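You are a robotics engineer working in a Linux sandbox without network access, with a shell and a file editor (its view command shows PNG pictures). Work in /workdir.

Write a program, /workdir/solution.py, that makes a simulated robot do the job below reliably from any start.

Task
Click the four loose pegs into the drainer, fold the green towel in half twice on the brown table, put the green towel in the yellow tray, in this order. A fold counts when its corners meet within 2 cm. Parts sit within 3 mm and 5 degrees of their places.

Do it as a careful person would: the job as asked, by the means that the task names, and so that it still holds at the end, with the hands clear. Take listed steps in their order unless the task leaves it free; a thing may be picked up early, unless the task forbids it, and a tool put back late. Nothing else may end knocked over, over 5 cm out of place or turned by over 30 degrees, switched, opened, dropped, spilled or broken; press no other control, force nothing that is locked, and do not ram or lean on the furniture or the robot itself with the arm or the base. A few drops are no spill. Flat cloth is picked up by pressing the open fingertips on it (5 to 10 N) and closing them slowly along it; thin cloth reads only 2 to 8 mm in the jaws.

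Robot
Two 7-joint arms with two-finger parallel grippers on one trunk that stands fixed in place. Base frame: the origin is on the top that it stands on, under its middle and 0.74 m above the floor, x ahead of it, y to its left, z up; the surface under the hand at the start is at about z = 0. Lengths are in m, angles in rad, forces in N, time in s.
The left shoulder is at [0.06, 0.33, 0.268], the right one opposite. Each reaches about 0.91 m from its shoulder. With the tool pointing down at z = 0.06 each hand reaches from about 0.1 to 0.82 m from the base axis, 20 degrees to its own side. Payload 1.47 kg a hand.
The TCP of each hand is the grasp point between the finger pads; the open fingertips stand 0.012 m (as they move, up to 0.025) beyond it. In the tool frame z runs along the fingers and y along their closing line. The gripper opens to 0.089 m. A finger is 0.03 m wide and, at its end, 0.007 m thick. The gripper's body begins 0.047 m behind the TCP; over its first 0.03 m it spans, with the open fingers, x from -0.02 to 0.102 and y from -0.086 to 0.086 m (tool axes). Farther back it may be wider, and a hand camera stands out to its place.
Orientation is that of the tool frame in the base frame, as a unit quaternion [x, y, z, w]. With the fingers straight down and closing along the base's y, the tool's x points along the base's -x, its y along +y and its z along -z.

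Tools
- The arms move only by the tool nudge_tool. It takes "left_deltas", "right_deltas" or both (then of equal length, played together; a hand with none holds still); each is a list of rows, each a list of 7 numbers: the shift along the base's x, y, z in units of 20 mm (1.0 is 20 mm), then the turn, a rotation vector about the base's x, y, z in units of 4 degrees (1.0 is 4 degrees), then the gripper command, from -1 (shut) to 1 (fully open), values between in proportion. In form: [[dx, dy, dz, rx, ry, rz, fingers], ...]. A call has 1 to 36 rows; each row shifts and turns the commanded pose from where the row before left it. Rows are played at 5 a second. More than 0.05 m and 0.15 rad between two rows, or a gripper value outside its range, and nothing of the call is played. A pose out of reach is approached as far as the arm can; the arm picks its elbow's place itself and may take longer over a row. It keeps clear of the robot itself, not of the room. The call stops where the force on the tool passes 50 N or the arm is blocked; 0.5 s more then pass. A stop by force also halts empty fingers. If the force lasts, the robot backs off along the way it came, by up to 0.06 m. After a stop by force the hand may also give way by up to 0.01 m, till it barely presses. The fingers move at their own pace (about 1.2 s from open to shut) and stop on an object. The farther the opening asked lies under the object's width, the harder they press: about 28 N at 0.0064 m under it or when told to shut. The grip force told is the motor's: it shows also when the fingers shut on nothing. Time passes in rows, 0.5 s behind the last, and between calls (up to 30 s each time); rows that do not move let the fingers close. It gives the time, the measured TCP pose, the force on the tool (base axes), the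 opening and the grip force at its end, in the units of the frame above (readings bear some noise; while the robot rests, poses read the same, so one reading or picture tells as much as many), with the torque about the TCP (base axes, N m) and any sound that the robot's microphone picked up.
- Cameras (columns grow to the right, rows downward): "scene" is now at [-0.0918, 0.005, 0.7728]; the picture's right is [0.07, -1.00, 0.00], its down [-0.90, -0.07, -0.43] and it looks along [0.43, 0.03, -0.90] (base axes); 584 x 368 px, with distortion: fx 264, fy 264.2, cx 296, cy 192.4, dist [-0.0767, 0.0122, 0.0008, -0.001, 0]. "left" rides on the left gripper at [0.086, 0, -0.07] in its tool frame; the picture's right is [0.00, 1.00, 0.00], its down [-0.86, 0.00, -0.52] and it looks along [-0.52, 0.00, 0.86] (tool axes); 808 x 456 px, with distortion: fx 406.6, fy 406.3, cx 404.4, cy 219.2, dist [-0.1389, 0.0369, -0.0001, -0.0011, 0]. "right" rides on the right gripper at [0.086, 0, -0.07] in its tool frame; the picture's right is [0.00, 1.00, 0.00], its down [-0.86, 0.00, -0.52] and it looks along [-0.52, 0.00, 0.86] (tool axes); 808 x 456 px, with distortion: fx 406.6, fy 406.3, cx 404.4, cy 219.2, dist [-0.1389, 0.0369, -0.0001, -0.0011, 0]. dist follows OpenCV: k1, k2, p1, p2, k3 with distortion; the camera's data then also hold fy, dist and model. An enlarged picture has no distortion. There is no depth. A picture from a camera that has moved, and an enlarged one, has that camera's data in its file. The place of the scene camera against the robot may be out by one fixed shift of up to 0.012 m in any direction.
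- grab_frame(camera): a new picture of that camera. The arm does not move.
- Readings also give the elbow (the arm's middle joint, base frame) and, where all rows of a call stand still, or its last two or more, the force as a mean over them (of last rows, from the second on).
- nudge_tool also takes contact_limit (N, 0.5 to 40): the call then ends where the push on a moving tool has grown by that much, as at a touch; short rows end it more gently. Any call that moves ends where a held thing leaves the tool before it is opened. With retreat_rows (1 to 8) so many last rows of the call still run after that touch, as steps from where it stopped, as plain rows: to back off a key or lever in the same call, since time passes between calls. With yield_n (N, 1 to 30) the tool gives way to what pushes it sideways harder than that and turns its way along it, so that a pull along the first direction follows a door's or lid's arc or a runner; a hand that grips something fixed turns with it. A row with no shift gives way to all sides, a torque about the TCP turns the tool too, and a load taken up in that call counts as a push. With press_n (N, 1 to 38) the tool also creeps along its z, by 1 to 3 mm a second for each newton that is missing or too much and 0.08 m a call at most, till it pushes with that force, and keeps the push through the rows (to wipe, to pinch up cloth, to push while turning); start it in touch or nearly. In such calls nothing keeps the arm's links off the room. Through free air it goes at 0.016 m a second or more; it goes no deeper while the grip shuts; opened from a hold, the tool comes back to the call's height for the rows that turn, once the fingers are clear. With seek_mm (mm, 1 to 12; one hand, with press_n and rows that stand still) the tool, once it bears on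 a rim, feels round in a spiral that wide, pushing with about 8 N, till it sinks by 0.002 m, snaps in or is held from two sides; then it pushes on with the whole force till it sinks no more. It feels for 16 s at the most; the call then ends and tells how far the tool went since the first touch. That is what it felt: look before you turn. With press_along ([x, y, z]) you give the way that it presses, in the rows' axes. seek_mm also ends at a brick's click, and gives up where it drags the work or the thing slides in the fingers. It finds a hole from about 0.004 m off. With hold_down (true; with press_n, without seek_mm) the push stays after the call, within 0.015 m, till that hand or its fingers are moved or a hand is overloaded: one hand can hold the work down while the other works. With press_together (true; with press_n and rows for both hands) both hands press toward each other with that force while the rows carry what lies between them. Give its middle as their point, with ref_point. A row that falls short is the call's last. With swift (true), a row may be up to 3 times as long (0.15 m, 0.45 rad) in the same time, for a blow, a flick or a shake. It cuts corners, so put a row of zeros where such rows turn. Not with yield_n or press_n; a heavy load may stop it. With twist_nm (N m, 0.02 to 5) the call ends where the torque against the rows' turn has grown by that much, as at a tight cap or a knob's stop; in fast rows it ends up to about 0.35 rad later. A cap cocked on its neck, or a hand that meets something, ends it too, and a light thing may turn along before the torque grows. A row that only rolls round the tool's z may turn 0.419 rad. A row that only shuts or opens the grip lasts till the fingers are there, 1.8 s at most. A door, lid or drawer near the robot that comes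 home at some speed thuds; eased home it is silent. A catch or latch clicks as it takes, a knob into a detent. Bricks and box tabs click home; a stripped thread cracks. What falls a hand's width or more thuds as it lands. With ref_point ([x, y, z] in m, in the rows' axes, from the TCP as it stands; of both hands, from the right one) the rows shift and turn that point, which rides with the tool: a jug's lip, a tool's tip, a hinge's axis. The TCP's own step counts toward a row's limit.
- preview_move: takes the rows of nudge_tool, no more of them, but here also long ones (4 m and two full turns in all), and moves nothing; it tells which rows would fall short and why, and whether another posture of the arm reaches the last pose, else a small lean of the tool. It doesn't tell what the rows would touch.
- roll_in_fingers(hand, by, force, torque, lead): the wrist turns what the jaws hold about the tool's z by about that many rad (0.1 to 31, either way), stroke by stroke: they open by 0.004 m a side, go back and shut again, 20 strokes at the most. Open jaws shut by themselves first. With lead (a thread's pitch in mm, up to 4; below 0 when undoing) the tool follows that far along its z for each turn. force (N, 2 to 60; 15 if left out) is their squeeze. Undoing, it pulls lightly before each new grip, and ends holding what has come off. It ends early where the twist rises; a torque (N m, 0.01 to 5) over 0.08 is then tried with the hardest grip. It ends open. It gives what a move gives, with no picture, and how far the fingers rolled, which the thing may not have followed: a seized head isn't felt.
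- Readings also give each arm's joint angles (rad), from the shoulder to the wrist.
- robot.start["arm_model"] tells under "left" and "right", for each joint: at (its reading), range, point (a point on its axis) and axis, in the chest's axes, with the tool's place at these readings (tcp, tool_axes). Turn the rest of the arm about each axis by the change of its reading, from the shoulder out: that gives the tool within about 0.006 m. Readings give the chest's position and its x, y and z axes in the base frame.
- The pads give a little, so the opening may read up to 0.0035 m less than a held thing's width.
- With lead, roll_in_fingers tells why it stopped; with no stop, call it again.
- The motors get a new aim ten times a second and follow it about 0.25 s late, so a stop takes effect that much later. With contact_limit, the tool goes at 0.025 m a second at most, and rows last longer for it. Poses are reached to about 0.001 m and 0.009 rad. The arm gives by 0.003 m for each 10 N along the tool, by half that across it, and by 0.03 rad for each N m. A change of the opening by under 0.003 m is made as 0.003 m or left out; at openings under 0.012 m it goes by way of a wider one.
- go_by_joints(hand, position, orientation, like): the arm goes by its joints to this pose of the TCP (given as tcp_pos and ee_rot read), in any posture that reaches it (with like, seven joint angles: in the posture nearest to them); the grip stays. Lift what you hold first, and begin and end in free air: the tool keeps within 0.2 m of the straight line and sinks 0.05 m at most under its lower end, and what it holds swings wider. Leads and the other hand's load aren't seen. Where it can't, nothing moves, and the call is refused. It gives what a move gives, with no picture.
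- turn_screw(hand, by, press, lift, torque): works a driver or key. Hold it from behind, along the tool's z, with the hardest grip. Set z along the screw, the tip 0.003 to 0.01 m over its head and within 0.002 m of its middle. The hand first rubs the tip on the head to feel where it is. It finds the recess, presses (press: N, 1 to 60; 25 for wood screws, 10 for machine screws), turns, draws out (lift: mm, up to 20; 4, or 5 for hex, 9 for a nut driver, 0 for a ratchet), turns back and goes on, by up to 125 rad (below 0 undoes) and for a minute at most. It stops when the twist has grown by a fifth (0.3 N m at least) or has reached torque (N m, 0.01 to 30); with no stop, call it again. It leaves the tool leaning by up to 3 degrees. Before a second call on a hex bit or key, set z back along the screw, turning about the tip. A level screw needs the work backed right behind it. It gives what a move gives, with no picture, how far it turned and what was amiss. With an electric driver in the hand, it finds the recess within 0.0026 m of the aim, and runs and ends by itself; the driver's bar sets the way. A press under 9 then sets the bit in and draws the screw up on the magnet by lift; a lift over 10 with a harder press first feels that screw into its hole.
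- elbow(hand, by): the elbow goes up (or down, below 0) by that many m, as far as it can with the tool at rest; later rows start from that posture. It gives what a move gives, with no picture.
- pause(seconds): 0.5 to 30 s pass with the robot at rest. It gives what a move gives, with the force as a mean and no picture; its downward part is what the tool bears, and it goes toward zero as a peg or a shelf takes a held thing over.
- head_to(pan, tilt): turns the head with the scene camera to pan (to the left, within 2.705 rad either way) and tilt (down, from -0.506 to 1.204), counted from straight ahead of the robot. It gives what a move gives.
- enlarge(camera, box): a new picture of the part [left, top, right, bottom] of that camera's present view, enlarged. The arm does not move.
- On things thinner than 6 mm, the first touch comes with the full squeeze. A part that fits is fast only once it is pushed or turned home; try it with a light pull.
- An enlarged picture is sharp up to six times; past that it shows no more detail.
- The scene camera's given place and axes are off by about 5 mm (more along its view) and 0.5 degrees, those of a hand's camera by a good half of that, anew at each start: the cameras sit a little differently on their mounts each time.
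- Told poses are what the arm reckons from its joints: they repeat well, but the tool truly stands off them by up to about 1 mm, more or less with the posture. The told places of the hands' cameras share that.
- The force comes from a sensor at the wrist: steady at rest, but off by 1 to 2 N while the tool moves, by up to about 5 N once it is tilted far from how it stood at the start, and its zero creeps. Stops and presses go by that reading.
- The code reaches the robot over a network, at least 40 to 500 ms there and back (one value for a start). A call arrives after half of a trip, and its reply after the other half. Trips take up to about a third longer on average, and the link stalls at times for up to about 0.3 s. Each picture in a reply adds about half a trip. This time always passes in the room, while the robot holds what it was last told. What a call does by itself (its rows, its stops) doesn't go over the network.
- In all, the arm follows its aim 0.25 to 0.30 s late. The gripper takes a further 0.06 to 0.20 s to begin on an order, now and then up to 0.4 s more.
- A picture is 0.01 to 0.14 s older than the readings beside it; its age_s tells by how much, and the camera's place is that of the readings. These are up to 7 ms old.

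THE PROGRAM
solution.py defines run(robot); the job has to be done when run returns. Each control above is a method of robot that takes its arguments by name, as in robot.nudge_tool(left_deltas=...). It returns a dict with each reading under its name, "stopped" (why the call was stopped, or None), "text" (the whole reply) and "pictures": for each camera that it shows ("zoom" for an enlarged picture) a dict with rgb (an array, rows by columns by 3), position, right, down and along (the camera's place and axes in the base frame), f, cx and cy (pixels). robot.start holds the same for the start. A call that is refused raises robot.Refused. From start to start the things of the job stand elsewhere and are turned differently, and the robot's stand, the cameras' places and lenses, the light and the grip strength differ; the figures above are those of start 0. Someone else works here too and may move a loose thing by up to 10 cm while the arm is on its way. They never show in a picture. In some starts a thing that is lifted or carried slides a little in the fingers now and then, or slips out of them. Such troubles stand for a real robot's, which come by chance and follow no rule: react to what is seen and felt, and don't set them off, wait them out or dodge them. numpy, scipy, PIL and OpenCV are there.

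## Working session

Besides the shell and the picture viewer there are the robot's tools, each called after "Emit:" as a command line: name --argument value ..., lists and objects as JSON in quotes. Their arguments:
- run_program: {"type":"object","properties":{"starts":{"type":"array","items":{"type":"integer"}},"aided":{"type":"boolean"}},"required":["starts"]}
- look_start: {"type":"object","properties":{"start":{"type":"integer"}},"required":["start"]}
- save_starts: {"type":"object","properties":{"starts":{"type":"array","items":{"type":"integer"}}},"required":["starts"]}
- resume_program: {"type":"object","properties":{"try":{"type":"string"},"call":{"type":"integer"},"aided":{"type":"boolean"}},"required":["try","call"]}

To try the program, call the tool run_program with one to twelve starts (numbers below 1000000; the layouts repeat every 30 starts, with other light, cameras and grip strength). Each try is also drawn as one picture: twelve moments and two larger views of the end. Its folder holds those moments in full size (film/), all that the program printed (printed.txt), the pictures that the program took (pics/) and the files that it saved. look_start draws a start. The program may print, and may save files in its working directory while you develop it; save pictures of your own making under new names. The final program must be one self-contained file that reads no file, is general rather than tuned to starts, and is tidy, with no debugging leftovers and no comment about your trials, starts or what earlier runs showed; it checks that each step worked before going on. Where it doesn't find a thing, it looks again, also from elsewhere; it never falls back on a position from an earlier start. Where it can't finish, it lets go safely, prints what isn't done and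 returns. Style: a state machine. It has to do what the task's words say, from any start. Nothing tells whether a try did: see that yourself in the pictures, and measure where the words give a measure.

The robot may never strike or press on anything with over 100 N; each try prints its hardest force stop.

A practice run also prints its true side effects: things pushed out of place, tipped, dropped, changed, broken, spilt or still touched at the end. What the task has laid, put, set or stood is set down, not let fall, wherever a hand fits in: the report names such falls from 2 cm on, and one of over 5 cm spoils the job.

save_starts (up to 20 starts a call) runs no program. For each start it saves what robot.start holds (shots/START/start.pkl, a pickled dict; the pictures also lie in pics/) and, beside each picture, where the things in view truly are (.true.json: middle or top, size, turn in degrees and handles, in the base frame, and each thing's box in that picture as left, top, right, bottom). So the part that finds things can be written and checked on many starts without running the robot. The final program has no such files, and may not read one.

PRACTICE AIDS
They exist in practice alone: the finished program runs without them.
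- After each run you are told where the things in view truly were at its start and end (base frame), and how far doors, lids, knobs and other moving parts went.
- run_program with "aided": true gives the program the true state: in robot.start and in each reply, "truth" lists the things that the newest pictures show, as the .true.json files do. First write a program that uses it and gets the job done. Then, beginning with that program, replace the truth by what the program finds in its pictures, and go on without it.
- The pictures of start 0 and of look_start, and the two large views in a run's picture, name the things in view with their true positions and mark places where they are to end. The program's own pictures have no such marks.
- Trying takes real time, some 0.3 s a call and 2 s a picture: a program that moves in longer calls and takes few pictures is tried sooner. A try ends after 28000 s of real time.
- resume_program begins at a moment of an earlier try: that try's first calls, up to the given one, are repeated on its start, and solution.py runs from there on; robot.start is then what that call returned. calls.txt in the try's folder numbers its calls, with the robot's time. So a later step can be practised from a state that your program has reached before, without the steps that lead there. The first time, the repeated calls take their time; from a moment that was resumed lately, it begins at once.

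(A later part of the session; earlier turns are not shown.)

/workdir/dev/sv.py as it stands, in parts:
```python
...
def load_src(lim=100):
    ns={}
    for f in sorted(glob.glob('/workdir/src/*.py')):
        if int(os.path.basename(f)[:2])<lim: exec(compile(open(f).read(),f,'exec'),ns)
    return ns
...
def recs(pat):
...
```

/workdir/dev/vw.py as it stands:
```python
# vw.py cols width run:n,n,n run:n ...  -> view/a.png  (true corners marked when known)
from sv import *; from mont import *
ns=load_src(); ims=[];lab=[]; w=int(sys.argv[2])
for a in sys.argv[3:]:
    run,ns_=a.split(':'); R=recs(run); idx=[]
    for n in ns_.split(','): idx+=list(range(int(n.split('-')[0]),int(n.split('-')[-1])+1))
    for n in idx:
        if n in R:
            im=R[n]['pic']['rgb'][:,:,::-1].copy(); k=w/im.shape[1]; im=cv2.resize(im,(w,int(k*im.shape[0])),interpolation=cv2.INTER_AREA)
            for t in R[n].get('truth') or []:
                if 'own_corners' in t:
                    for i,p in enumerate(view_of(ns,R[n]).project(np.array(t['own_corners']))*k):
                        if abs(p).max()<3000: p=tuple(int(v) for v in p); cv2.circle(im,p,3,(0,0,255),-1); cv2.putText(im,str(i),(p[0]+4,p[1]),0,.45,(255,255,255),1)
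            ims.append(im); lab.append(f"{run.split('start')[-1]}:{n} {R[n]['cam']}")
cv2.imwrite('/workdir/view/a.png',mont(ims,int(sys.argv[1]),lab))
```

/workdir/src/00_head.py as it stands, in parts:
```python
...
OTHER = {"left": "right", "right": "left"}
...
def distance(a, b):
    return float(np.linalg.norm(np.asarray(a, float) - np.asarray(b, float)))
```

```bash
cd /workdir; sed -n '/state size_up/,/state fold_once/p' runs/064_start255/log.txt | grep "corner\|nipped\|stretch" | cut -c1-170; cd dev; python vw.py 5 320 064_start255:27-50
```

```text
c131 t192 v28 corner right ([0.3565,-0.1265] 2.61 1.647) ([0.3291,-0.0763] -3.003 True) true#2 2mm z0.001
c137 t204 v28 nipped (right) (0.028 0.0076 0.0069) w (0.0032) ([0.3291,-0.0762,0.029])
c145 t227 v30 corner left ([0.3075,-0.166] -0.6479 2.035) ([0.3744,-0.1762] -1.584 True) true#0 57mm z0.001
c151 t239 v30 nipped (left) (0.0267 0.0088 0.0071) w (0.0024) ([0.3749,-0.1771,0.0273])
c154 t247 v30 stretch 0.3768 (0.0024 0.0028) {left:True right:True} {left:True right:False}
c168 t274 v34 corner right ([0.4078,-0.0838] -2.891 2.473) ([0.3616,-0.0633] -1.982 True) true#1 17mm z0.021
c174 t285 v34 nipped (right) (0.0261 0.0069 0.0069) w (0.0024) ([0.363,-0.0637,0.0268])
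c182 t308 v36 corner left ([0.3595,-0.18] -2.248 1.836) ([0.3316,-0.2153] -2.239 False) true#3 111mm z0.013
c188 t321 v36 nipped (left) (0.0261 0.0076 0.0071) w (0.0024) ([0.3321,-0.2153,0.0271])
c191 t329 v36 stretch 0.3572 (0.0024 0.0024) {left:True right:True} {left:False right:True}
c205 t355 v40 corner right None None 
c210 t363 v41 corner left ([0.3803,-0.0618] -2.804 1.712) ([0.3268,-0.0508] -2.135 True) true#2 1mm z0.001
c216 t374 v41 nipped (left) (0.0255 0.0069 0.0064) w (0.0024) ([0.327,-0.0513,0.0262])
c219 t378 v42 corner right ([0.2193,-0.4028] 1.294 1.834) ([0.2324,-0.3597] 1.274 False) true#1 49mm z0.024
c229 t399 v44 corner right ([0.258,-0.2435] 1.411 1.37) ([0.2653,-0.1991] 1.408 False) true#0 15mm z0.001
c235 t415 v44 nipped (right) (0.0256 0.0076 0.0069) w (0.0069) ([0.2665,-0.1978,0.0268])
c237 t422 v44 stretch 0.3898 (0.0024 0.0052) {left:True right:True} {left:True right:False}
c248 t443 v47 corner right ([0.389,-0.331] 2.162 2.277) ([0.3672,-0.3163] 1.871 True) true#1 36mm z0.001
c254 t454 v47 nipped (right) (0.026 0.0064 0.0064) w (0.0024) ([0.3674,-0.3167,0.027])
c256 t460 v47 stretch 0.3519 (0.0024 0.0024) {left:True right:True} {left:False right:True}
c283 t509 v53 nipped (left right) (0.0255 0.0255 0.0064 0.0071 0.006 0.0069) w (0.0024 0.0024) ([0.3184,-0.0299,0.0264] [0.3067,-0.3711,0.027])
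c378 t656 v78 corner right ([0.4378,-0.6562] 2.429 1.769) ([0.3796,-0.6433] 1.614 True) true#1 173mm z0.023
c384 t667 v78 nipped (right) (0.035 0.0071 0.0064) w (0.002) ([0.3797,-0.6441,0.0355])
c417 t738 v85 corner right None None 
c422 t747 v86 corner left ([0.2023,-0.3548] -0.2245 2.58) ([0.2468,-0.3608] -0.1343 False) true#3 70mm z0.001
c427 t756 v87 corner right ([0.3843,-0.3493] 2.805 0.9814) ([0.3393,-0.3468] 3.087 False) true#2 67mm z0.004
c433 t766 v87 nipped (right) (0.0319 0.0052 0.0064) w (0.0041) ([0.3395,-0.3466,0.0334])
```

View /workdir/view/a.png

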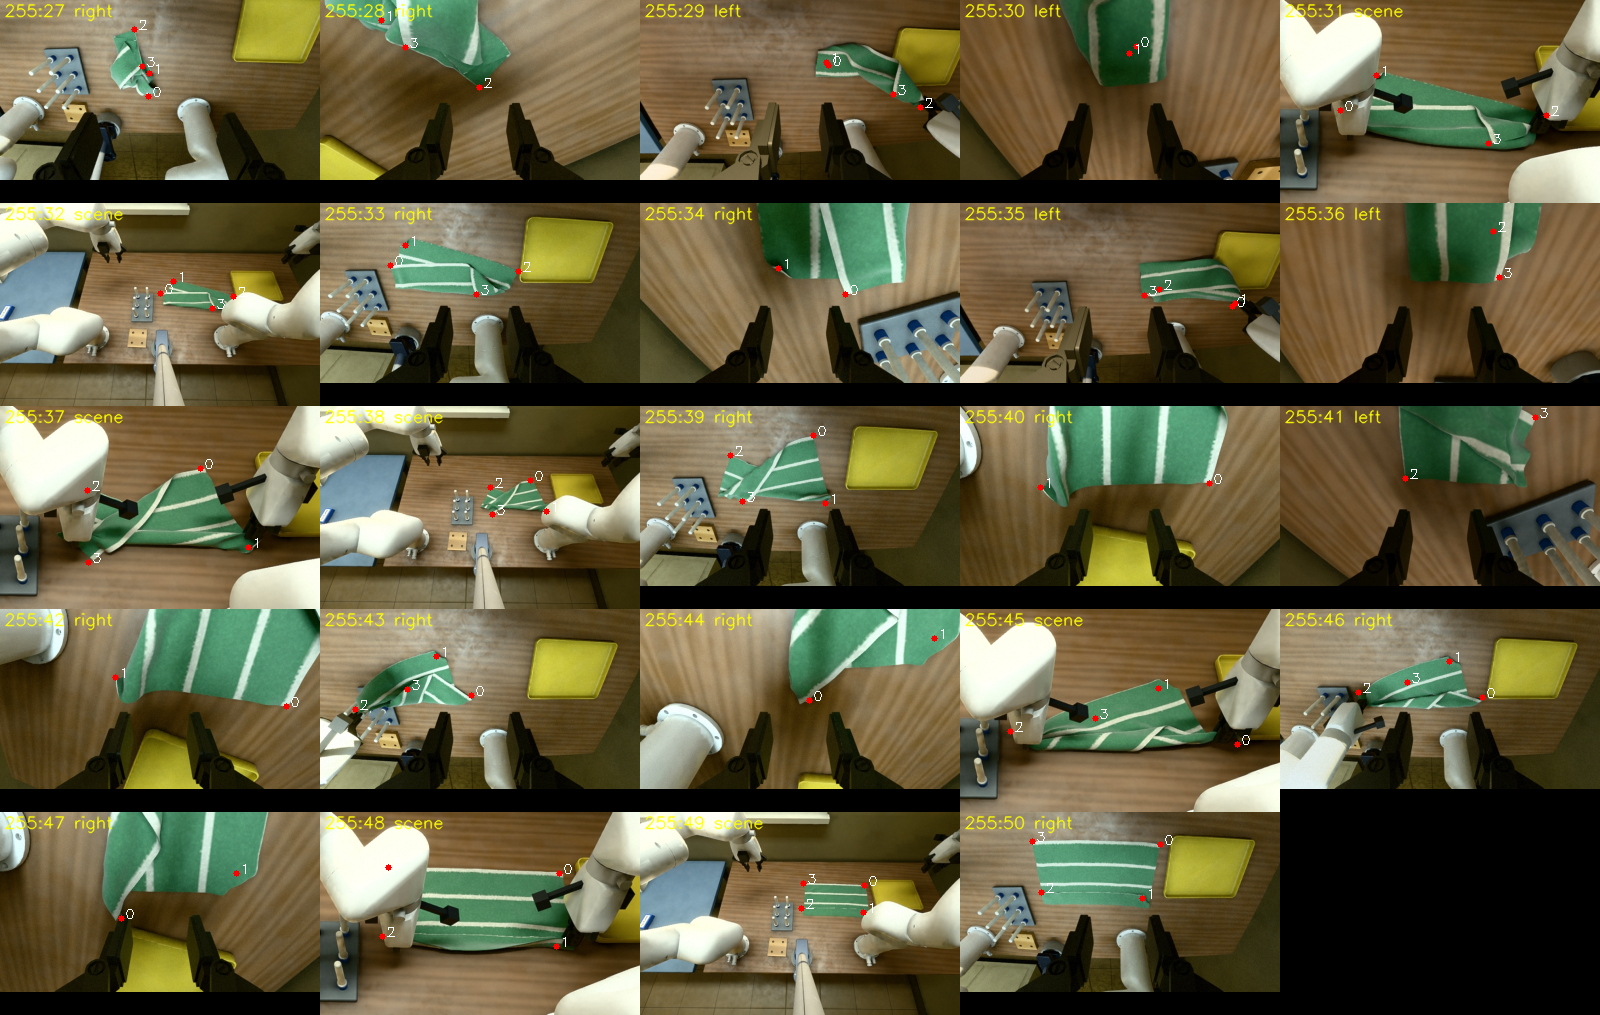

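```bash
cd /workdir/dev; cat > st1.py <<'E'
import sys,re,glob,numpy as np
for run in sys.argv[1:]:
  for d in sorted(glob.glob(f'../runs/{run}_start*')):
    L=open(d+'/log.txt').read().splitlines(); st=None; out=[]; last=None
    for l in L:
        m=re.search(r'state (\w+)',l)
        if m:
            st=m.group(1)
            if st in('fold_once',): out.append('F1')
            if st=='size_up': out.append('|')
        m=re.search(r'corner (\w+) \(\[.*\] \S+ (\S+)\) \(\[.*\] \S+ (True|False)\) true#(\d) (\d+)mm z(\S+)',l)
        if m: last=m
        m=re.search(r'nipped \((\w+)\) .* w \((\S+)\)',l)
        if m and last:
            out.append({'take_tail':'T','take_ear':'E'}.get(st,'')+('h' if last.group(3)=='True' else 'n')+f'{last.group(4)}:{last.group(5)}'+(f'w{float(m.group(2))*1000:.0f}' if not .0018<float(m.group(2))<.0033 else '')); last=None
    print(d[-3:],' '.join(out))
E
python st1.py 063 064
```

```text
210 
211 | h0:65w7 | n2:86 Th0:1 | n1:34 Th3:1 | h0:2 h2:1 Eh3:1 | F1
214 | n2:57w8 Th0:122 | n3:21w10 | h0:20 Tn2:18w7 | h3:1 Tn1:39 | h2:7 h0:1 Eh3:2
216 | n0:1w6 Tn2:3w4 | h3:1 Th1:54w4 | n0:1 Th2:3 | h1:26 Th3:3 | h0:3 h3:62 | h2:1 Tn0:2w4
217 | n0:2w7 Tn2:6 | n2:59w0 n2:60w0 n2:66w2 h1:1 n2:63 | | h3:4w0 h3:3 h0:2 | F1 | h1:2 Th2:138 Eh3:3 Eh0:1
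220 | n0:19w6 | n0:64w6 | n2:3 | h1:53 | n1:83w6 | n3:6 Th1:10 | h2:1 n1:54
221 | n0:18w6 Th2:3 | h3:2 | n2:72 Tn0:5w4 | h1:6 | h2:48w0 h2:47w6 | h1:11w5 Tn3:53w0 Tn3:46w12 | h2:2 n0:66w4
224 | n0:27w5 Th2:5 | h3:2 Th1:1 Eh2:6 | F1 | h0:93 Th3:1 Eh2:1
225 | n2:2 Tn1:18w12 | h0:1 Tn2:2 | h1:1 Th3:2 Eh2:1 | F1 | n1:3w4 Th3:2 Eh0:1
228 | n0:1w5 Th2:3 Eh1:1 | h0:0 h3:0 | | F1 | n1:1w0 n1:2 Th0:1 | n1:4w12 | h0:10 Th2:113
231 | n0:12w4 Th2:1 Eh1:1 | F1
239 | h2:28w0 n2:26w4 Th1:31 | h1:5 Th3:1 Eh0:0 | h1:0 h2:1 | F1
240 | n0:17 | n3:1 | n0:51w5 | n2:86w4 Tn0:1 | h2:3w0 h2:3 Tn0:9w8 Eh1:2 | F1
241 | h0:65w7 Th2:1 | h1:8w0 h1:7 h2:1 | F1 | h3:1 h1:133 | h1:5 Tn3:1 Eh2:1 | F1 | h3:1 h0:137 | h1:4 h2:1 | F1
244 | n2:4 Tn0:118w10 | h2:2 h1:2 | F1 | h0:1 h2:136w0 Th2:82 Eh3:1 | F1 | h0:5 Th3:18w4 | h0:3 Tn2:96 | h1:1 Tn2:67 | h0:3 h2:3 Eh3:7
246 | n0:16w7 Tn2:8 | h1:1 Tn2:12 | h3:1 Tn1:4w1 Th1:5 Eh2:2 | F1
248 | n0:2w4 Tn2:58w0 Tn2:4 | h1:1 Th3:1 Eh2:1 | F1
250 | n0:20w7 Th2:98 | h1:4 n2:4 | h0:1 h2:4 | h1:41 | n0:65 Th2:14w7 | h1:15 | h3:65w7 | n1:86w6
253 | n2:48 Tn0:1 | h1:3 h2:2 | F1 | h0:2 h2:138 | h2:3 h1:3w0 n1:2 | F1 | h0:1 h2:134w1 h3:130w2 h3:112w2 Tn2:4 | h1:3 Tn3:93
255 | h2:2 Th0:57 | h1:17 Tn3:111 | h2:1 Tn0:15w7 Eh1:36 | F1 | h1:173 | n2:67w4
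257 | n0:1w4 Tn2:4w4 | n3:68 Th0:2 | h0:2 Tn2:3w4 Eh3:0 | F1 | h2:4 h1:12w0 h0:15w1 h1:15w0 Th0:5 | h3:1 h0:2
259 | n0:22 Th2:2 Eh1:1 | h0:1 n2:4w6 | h3:5 Tn1:21 Eh0:5 | F1
262 | n2:8w7 Tn1:0w5 | h0:2 n2:37 | h2:4 h1:1 | F1 | h0:0 h3:144w0 h2:145w0 Tn2:65 Eh3:1 | F1 | h2:22w0 h2:11 h1:4
267 | n0:83 | n0:71 Tn2:30 | n1:13 | n3:74 Th1:40w0 Th1:42w1 Th1:54w4 | h2:2 n1:65w6 | h3:1 h1:78w5 | n1:73w4
```

```bash
cd /workdir; grep -ln "iron" dev/*.py src_old_*/*.py
```

```text
dev/mock2.py
dev/ov.py
dev/x_end.py
dev/x_line.py
```

```bash
cd /workdir; grep -n -B2 -A16 "def iron" dev/x_line.py dev/x_end.py | cut -c1-220; cd dev; python vw.py 4 400 063_start211:48-61
```

```text
dev/x_line.py-2-    def closeup(self,hand,xy,tag):
dev/x_line.py-3-        v=self.arms.look(hand); self.arms.enlarge(hand,v,at(xy+np.array([[.06,.06],[-.06,.06],[.06,-.06],[-.06,-.06]]),0.),2); note(tag); note_truth(self.arms)
dev/x_line.py:4:    def iron(self,tip,inward):
dev/x_line.py-5-        arms=self.arms; g=Grip(.062,.05,3.)
dev/x_line.py-6-        for hand in sorted(HANDS,key=lambda h:distance(BASE[h],tip)):
dev/x_line.py-7-            pose=self.pinch_pose(hand,Corner(tip,inward,0),g)
dev/x_line.py-8-            if pose and arms.reachable({hand:[*self.route(hand,pose),pose]}): break
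dev/x_line.py-9-        else: note('no iron'); return
dev/x_line.py-10-        d=direction(inward); self.hover(hand,pose,.05); self.closeup(hand,tip+.02*d,'before')
dev/x_line.py-11-        start=Pose(at(tip+.058*d,.05),pose.az,-np.radians(3)*d)
dev/x_line.py-12-        arms.go(hand,start._replace(p=at(start.p,.08)),opening=.0); arms.grip({hand:0.}); arms.go(hand,start)
dev/x_line.py-13-        arms.go(hand,start._replace(p=at(start.p,.012)),contact_limit=4,slack=.02); note('touch',arms.place(hand))
dev/x_line.py-14-        arms.ease_fingers({hand:d},np.linspace(0,.07,20),press_n=7,press_along=[0,0,-1]); note('ironed',arms.place(hand),arms.force(hand))
dev/x_line.py-15-        arms.go(hand,arms.shifted(hand,.02*UP),step=.01,slack=.02); self.hover(hand,pose,.05); self.closeup(hand,tip+.02*d,'after'); self.park(hand)
dev/x_line.py-16-    def truth_box(self):
dev/x_line.py-17-        cloth=self.overview(); note_truth(self.arms); b=cloth.box(); note('box',tuple(b)); return b
dev/x_line.py-18-    def take_edge(self):
dev/x_line.py-19-        self.park(*HANDS); b=self.truth_box(); own=_last['own']
dev/x_line.py-20-        for k,c in enumerate(own):
```

View /workdir/view/a.png

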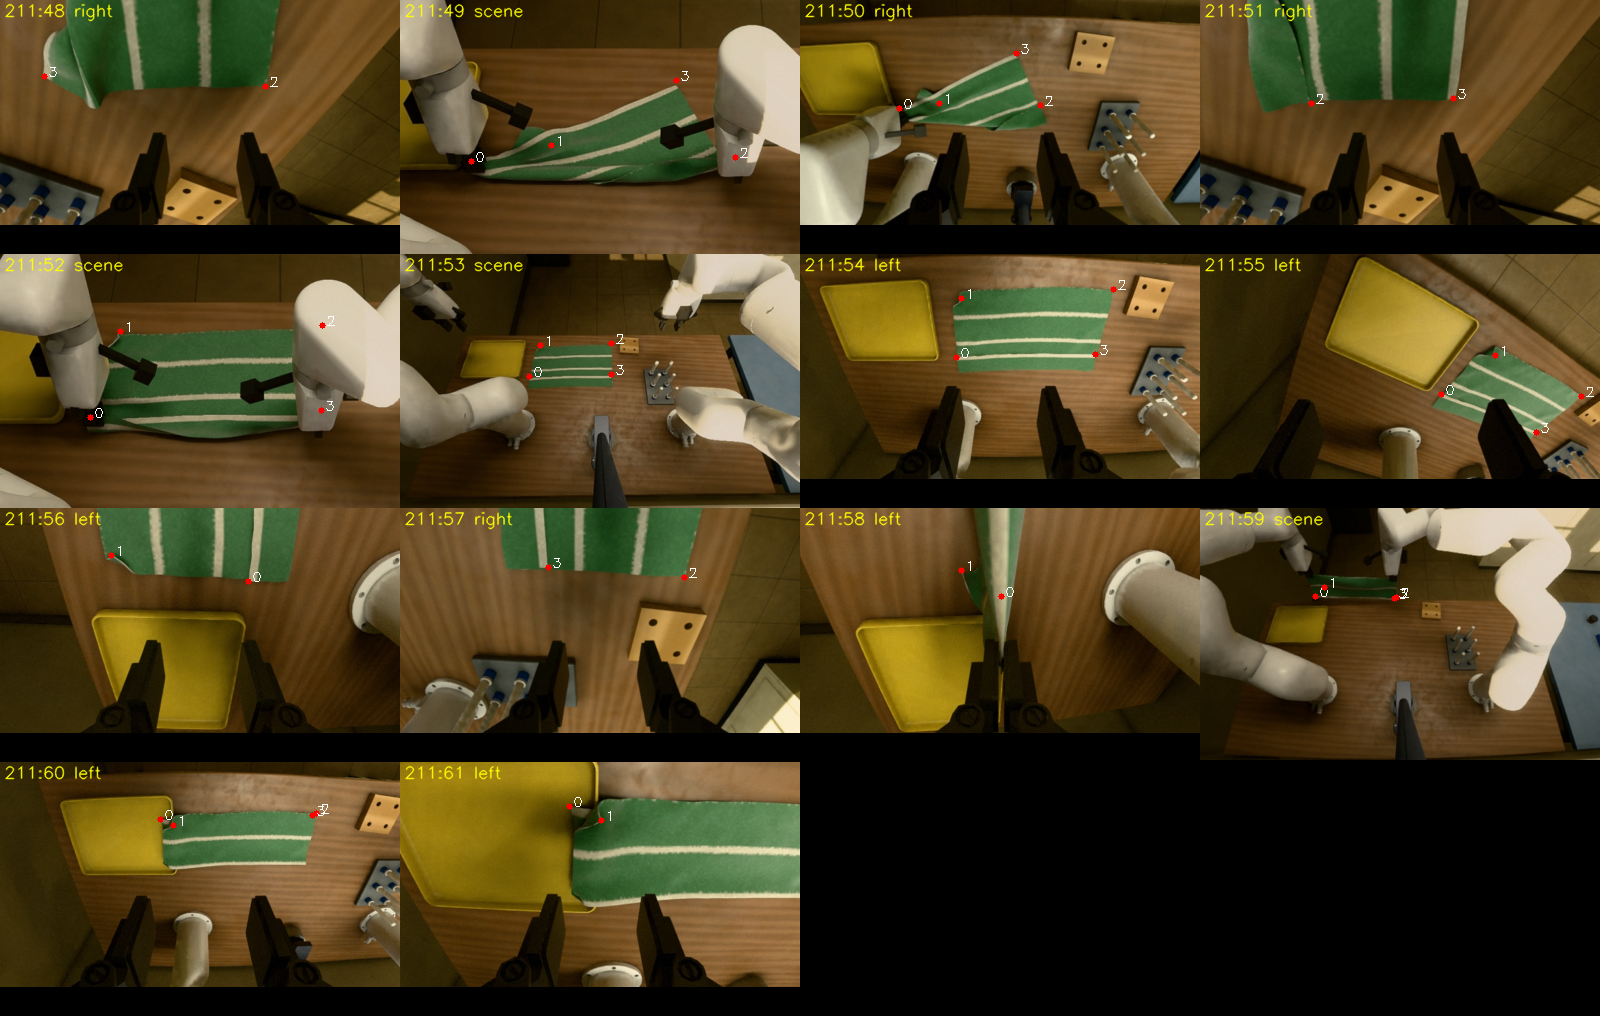

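```bash
cd /workdir/dev; sed -n 40,60p sv.py; cat > st2.py <<'E'
import sys,re,glob,numpy as np
from sv import *
ns=load_src(); globals().update(ns)
rows=[]
for run in sys.argv[1:]:
  for d in sorted(glob.glob(f'../runs/{run}_start*')):
    L=open(d+'/log.txt').read().splitlines(); st=None; R=recs(d.split('/')[-1]); held=None; last=None
    for l in L:
        m=re.search(r'state (\w+)',l)
        if m: st=m.group(1)
        m=re.search(r'v(\d+) corner (\w+) \(\[(.*?)\] (\S+) (\S+)\) \(\[(.*?)\] (\S+) (True|False)\) true#(\d) (\d+)mm z(\S+)',l)
        if m:
            last=m
            if st=='take_tail':
                r=R[int(m.group(1))]; tip=np.array(eval(m.group(3))); h=r['tcp'][OTHER[m.group(2)]]
                rows.append((distance(tip,h[:2]),d[-3:],m.group(1),held,m.group(8),float(m.group(5)),int(m.group(10))))
        m=re.search(r'nipped \((\w+)\) .* w \((\S+)\)',l)
        if m and last and st!='take_tail': held=last.group(8)[0]+last.group(10)
for r in sorted(rows): print('%.3f'%r[0],*r[1:], '<<<' if r[-1]>30 else '')
E
python st2.py 063 064
```

```text
def view_of(ns,r):
    return ns['hand_view'](r['pic'],r['tcp'][r['cam']],r['mount']) if r['cam']!='scene' and not r['zoom'] else ns['View'](r['pic'])
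0.178 248 32 F2 False 2.288 9 
0.184 248 30 F2 False 2.371 58 <<<
0.190 248 31 F2 False 1.71 8 
0.192 250 31 F20 True 2.34 98 <<<
0.205 248 34 F2 False 1.71 4 
0.215 221 43 F72 False 1.57 5 
0.215 250 30 F20 False 1.692 15 
0.216 262 30 F8 False 1.795 0 
0.233 246 30 F16 False 1.736 8 
0.239 211 30 T65 False 1.697 3 
0.248 221 30 F18 True 1.625 3 
0.248 241 30 T65 True 1.527 1 
0.249 267 37 F71 False 1.967 30 
0.250 246 37 T1 False 1.256 12 
0.253 239 31 F26 True 1.791 31 <<<
0.255 240 51 F86 False 1.686 1 
0.257 250 54 F65 True 1.699 14 
0.257 244 84 T1 False 1.474 67 <<<
0.258 211 43 F34 True 1.738 1 
0.258 253 30 F48 False 1.616 1 
0.259 267 50 F74 True 1.527 40 <<<
0.259 214 31 F57 True 1.858 122 <<<
0.263 267 51 F74 True 1.199 42 <<<
0.264 257 31 F1 False 2.02 4 
0.264 255 36 T17 False 1.836 111 <<<
0.268 211 37 F86 True 1.62 1 
0.270 244 78 T3 False 1.723 96 <<<
0.270 257 37 F68 True 2.392 2 
0.273 221 65 T11 False 2.157 46 <<<
0.274 255 30 T2 True 2.035 57 <<<
0.274 267 52 F74 True 1.732 54 <<<
0.276 241 56 T5 False 1.727 1 
0.276 216 30 F1 False 1.219 3 
0.276 231 31 F12 True 1.599 1 
0.284 221 64 T11 False 1.695 53 <<<
0.289 228 30 F1 True 1.642 3 
0.291 217 31 F2 False 1.712 6 
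0.291 253 82 T3 False 1.636 93 <<<
0.292 217 73 T2 True 1.596 138 <<<
0.293 214 44 T20 False 1.858 18 
0.293 224 32 F27 True 1.346 5 
0.298 244 31 F4 False 1.913 118 <<<
0.298 255 44 T1 False 1.37 15 
0.302 228 85 T10 True 1.721 113 <<<
0.305 259 30 F22 True 1.466 2 
0.307 228 73 F2 True 1.647 1 
0.308 244 53 T136 True 1.98 82 <<<
0.313 216 61 T1 False 2.244 2 
0.313 257 65 T15 True 2.044 5 
0.317 244 71 T5 True 2.279 18 
0.323 225 30 F2 False 0.8091 18 
0.324 216 36 T1 True 1.891 54 <<<
0.324 225 36 T1 False 2.251 2 
0.325 216 50 T26 True 1.677 3 
0.329 253 76 T112 False 1.697 4 
0.333 225 86 F3 True 1.743 2 
0.334 257 44 T2 False 1.601 3 
0.334 246 44 T1 False 1.668 4 
0.335 225 42 T1 True 2.196 2 
0.335 224 67 T93 True 1.705 1 
0.338 246 45 T1 True 1.703 5 
0.341 248 40 T1 True 1.686 1 
0.341 224 38 T2 True 1.695 1 
0.342 259 44 T5 False 1.463 21 
0.345 239 37 T5 True 1.743 1 
0.348 214 50 T1 False 2.166 39 <<<
0.352 262 61 T145 False 1.972 65 <<<
0.356 220 61 F6 True 1.518 10 
0.357 240 58 T3 False 1.33 9 
0.357 216 42 F1 True 1.476 3 
```

```bash
cd /workdir/dev; cat > st3.py <<'E'
import sys,re,glob
for run in sys.argv[1:]:
  for d in sorted(glob.glob(f'../runs/{run}_start*')):
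    L=open(d+'/log.txt').read().splitlines()
    for i,l in enumerate(L):
        m=re.search(r'second \S+ (True|False) (\S+)',l)
        if m:
            out=[]
            for x in L[i+1:]:
                k=re.search(r'(True|False)\) true#(\d) (\d+)mm',x)
                if k: out.append(k.group(1)[0]+k.group(2)+':'+k.group(3))
                k=re.search(r'stretch (\S+)',x)
                if k: out.append('s'+k.group(1))
                k=re.search(r'state (take_\w+)',x)
                if k: out.append(k.group(1))
                k=re.search(r' edge .* (\S+)$',x)
                if k: out.append('area '+k.group(1)); break
            print(m.group(1),d[-3:],' '.join(out))
E
python st3.py 063 064 | sort
```

```text
False 211 T2:1 s0.4061 take_ear T3:1 s0.3502 area 0.08352
False 214 T0:1 s0.4093 take_ear T3:2 s0.3542
False 216 T3:62 s0.3631 area 0.03742
False 216 take_tail T3:3 s0.3869 area 0.05857
False 217 F2:63 s0.3335 area 0.07264
False 220 F1:54 s0.3274 take_ear
False 221 F0:66 s0.3195
False 221 take_tail area 0.0313
False 244 T2:3 s0.4019 take_ear T3:7 s0.3513
False 246 take_tail F2:12 s0.3209 take_ear area 0.04279
False 250 F2:4 s0.3829 area 0.04903
False 250 T2:4 s0.3675 area 0.0336
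False 250 take_tail area 0.02138
False 255 F1:49 take_tail F0:15 s0.3898 take_ear T1:36 s0.3519 area 0.08825
False 262 F2:37 s0.3323 area 0.07247
False 267 F1:65 s0.3162 area 0.04587
False 267 T1:78 s0.3168 area 0.03936
True 217 T0:2 s0.347 area 0.08683
True 228 T3:0 s0.3427 area 0.08095
True 239 T2:1 s0.3499 area 0.08492
True 241 T0:137 s0.3687 area 0.07911
True 241 T1:133 s0.3736 area 0.05267
True 241 T2:1 s0.3496 area 0.08612
True 241 T2:1 s0.3502 area 0.08538
True 244 T1:2 s0.3477 area 0.08636
True 244 T2:136 T2:137 take_tail T2:82 s0.3819 take_ear T3:1 s0.3471 area 0.08521
True 253 T1:3 F1:2 s0.3207 area 0.08696
True 253 T2:134 T3:130 T3:112 take_tail F2:4 s0.3786 area 0.05284
True 253 T2:138 s0.3783 area 0.07975
True 253 T2:2 s0.3522 area 0.08658
True 257 F2:85 take_tail F2:3 s0.38 take_ear T3:0 s0.3526 area 0.08557
True 257 T0:2 s0.3419
True 257 T1:12 T0:15 T1:15 take_tail T0:5 s0.3199 area 0.07739
True 259 F2:4 s0.4041 area 0.06677
True 262 T1:1 s0.3515 area 0.08599
True 262 T1:4 s0.3677
True 262 T3:144 T2:145 F2:130 take_tail F2:65 s0.3796 take_ear T3:1 s0.3508 area 0.08523
```

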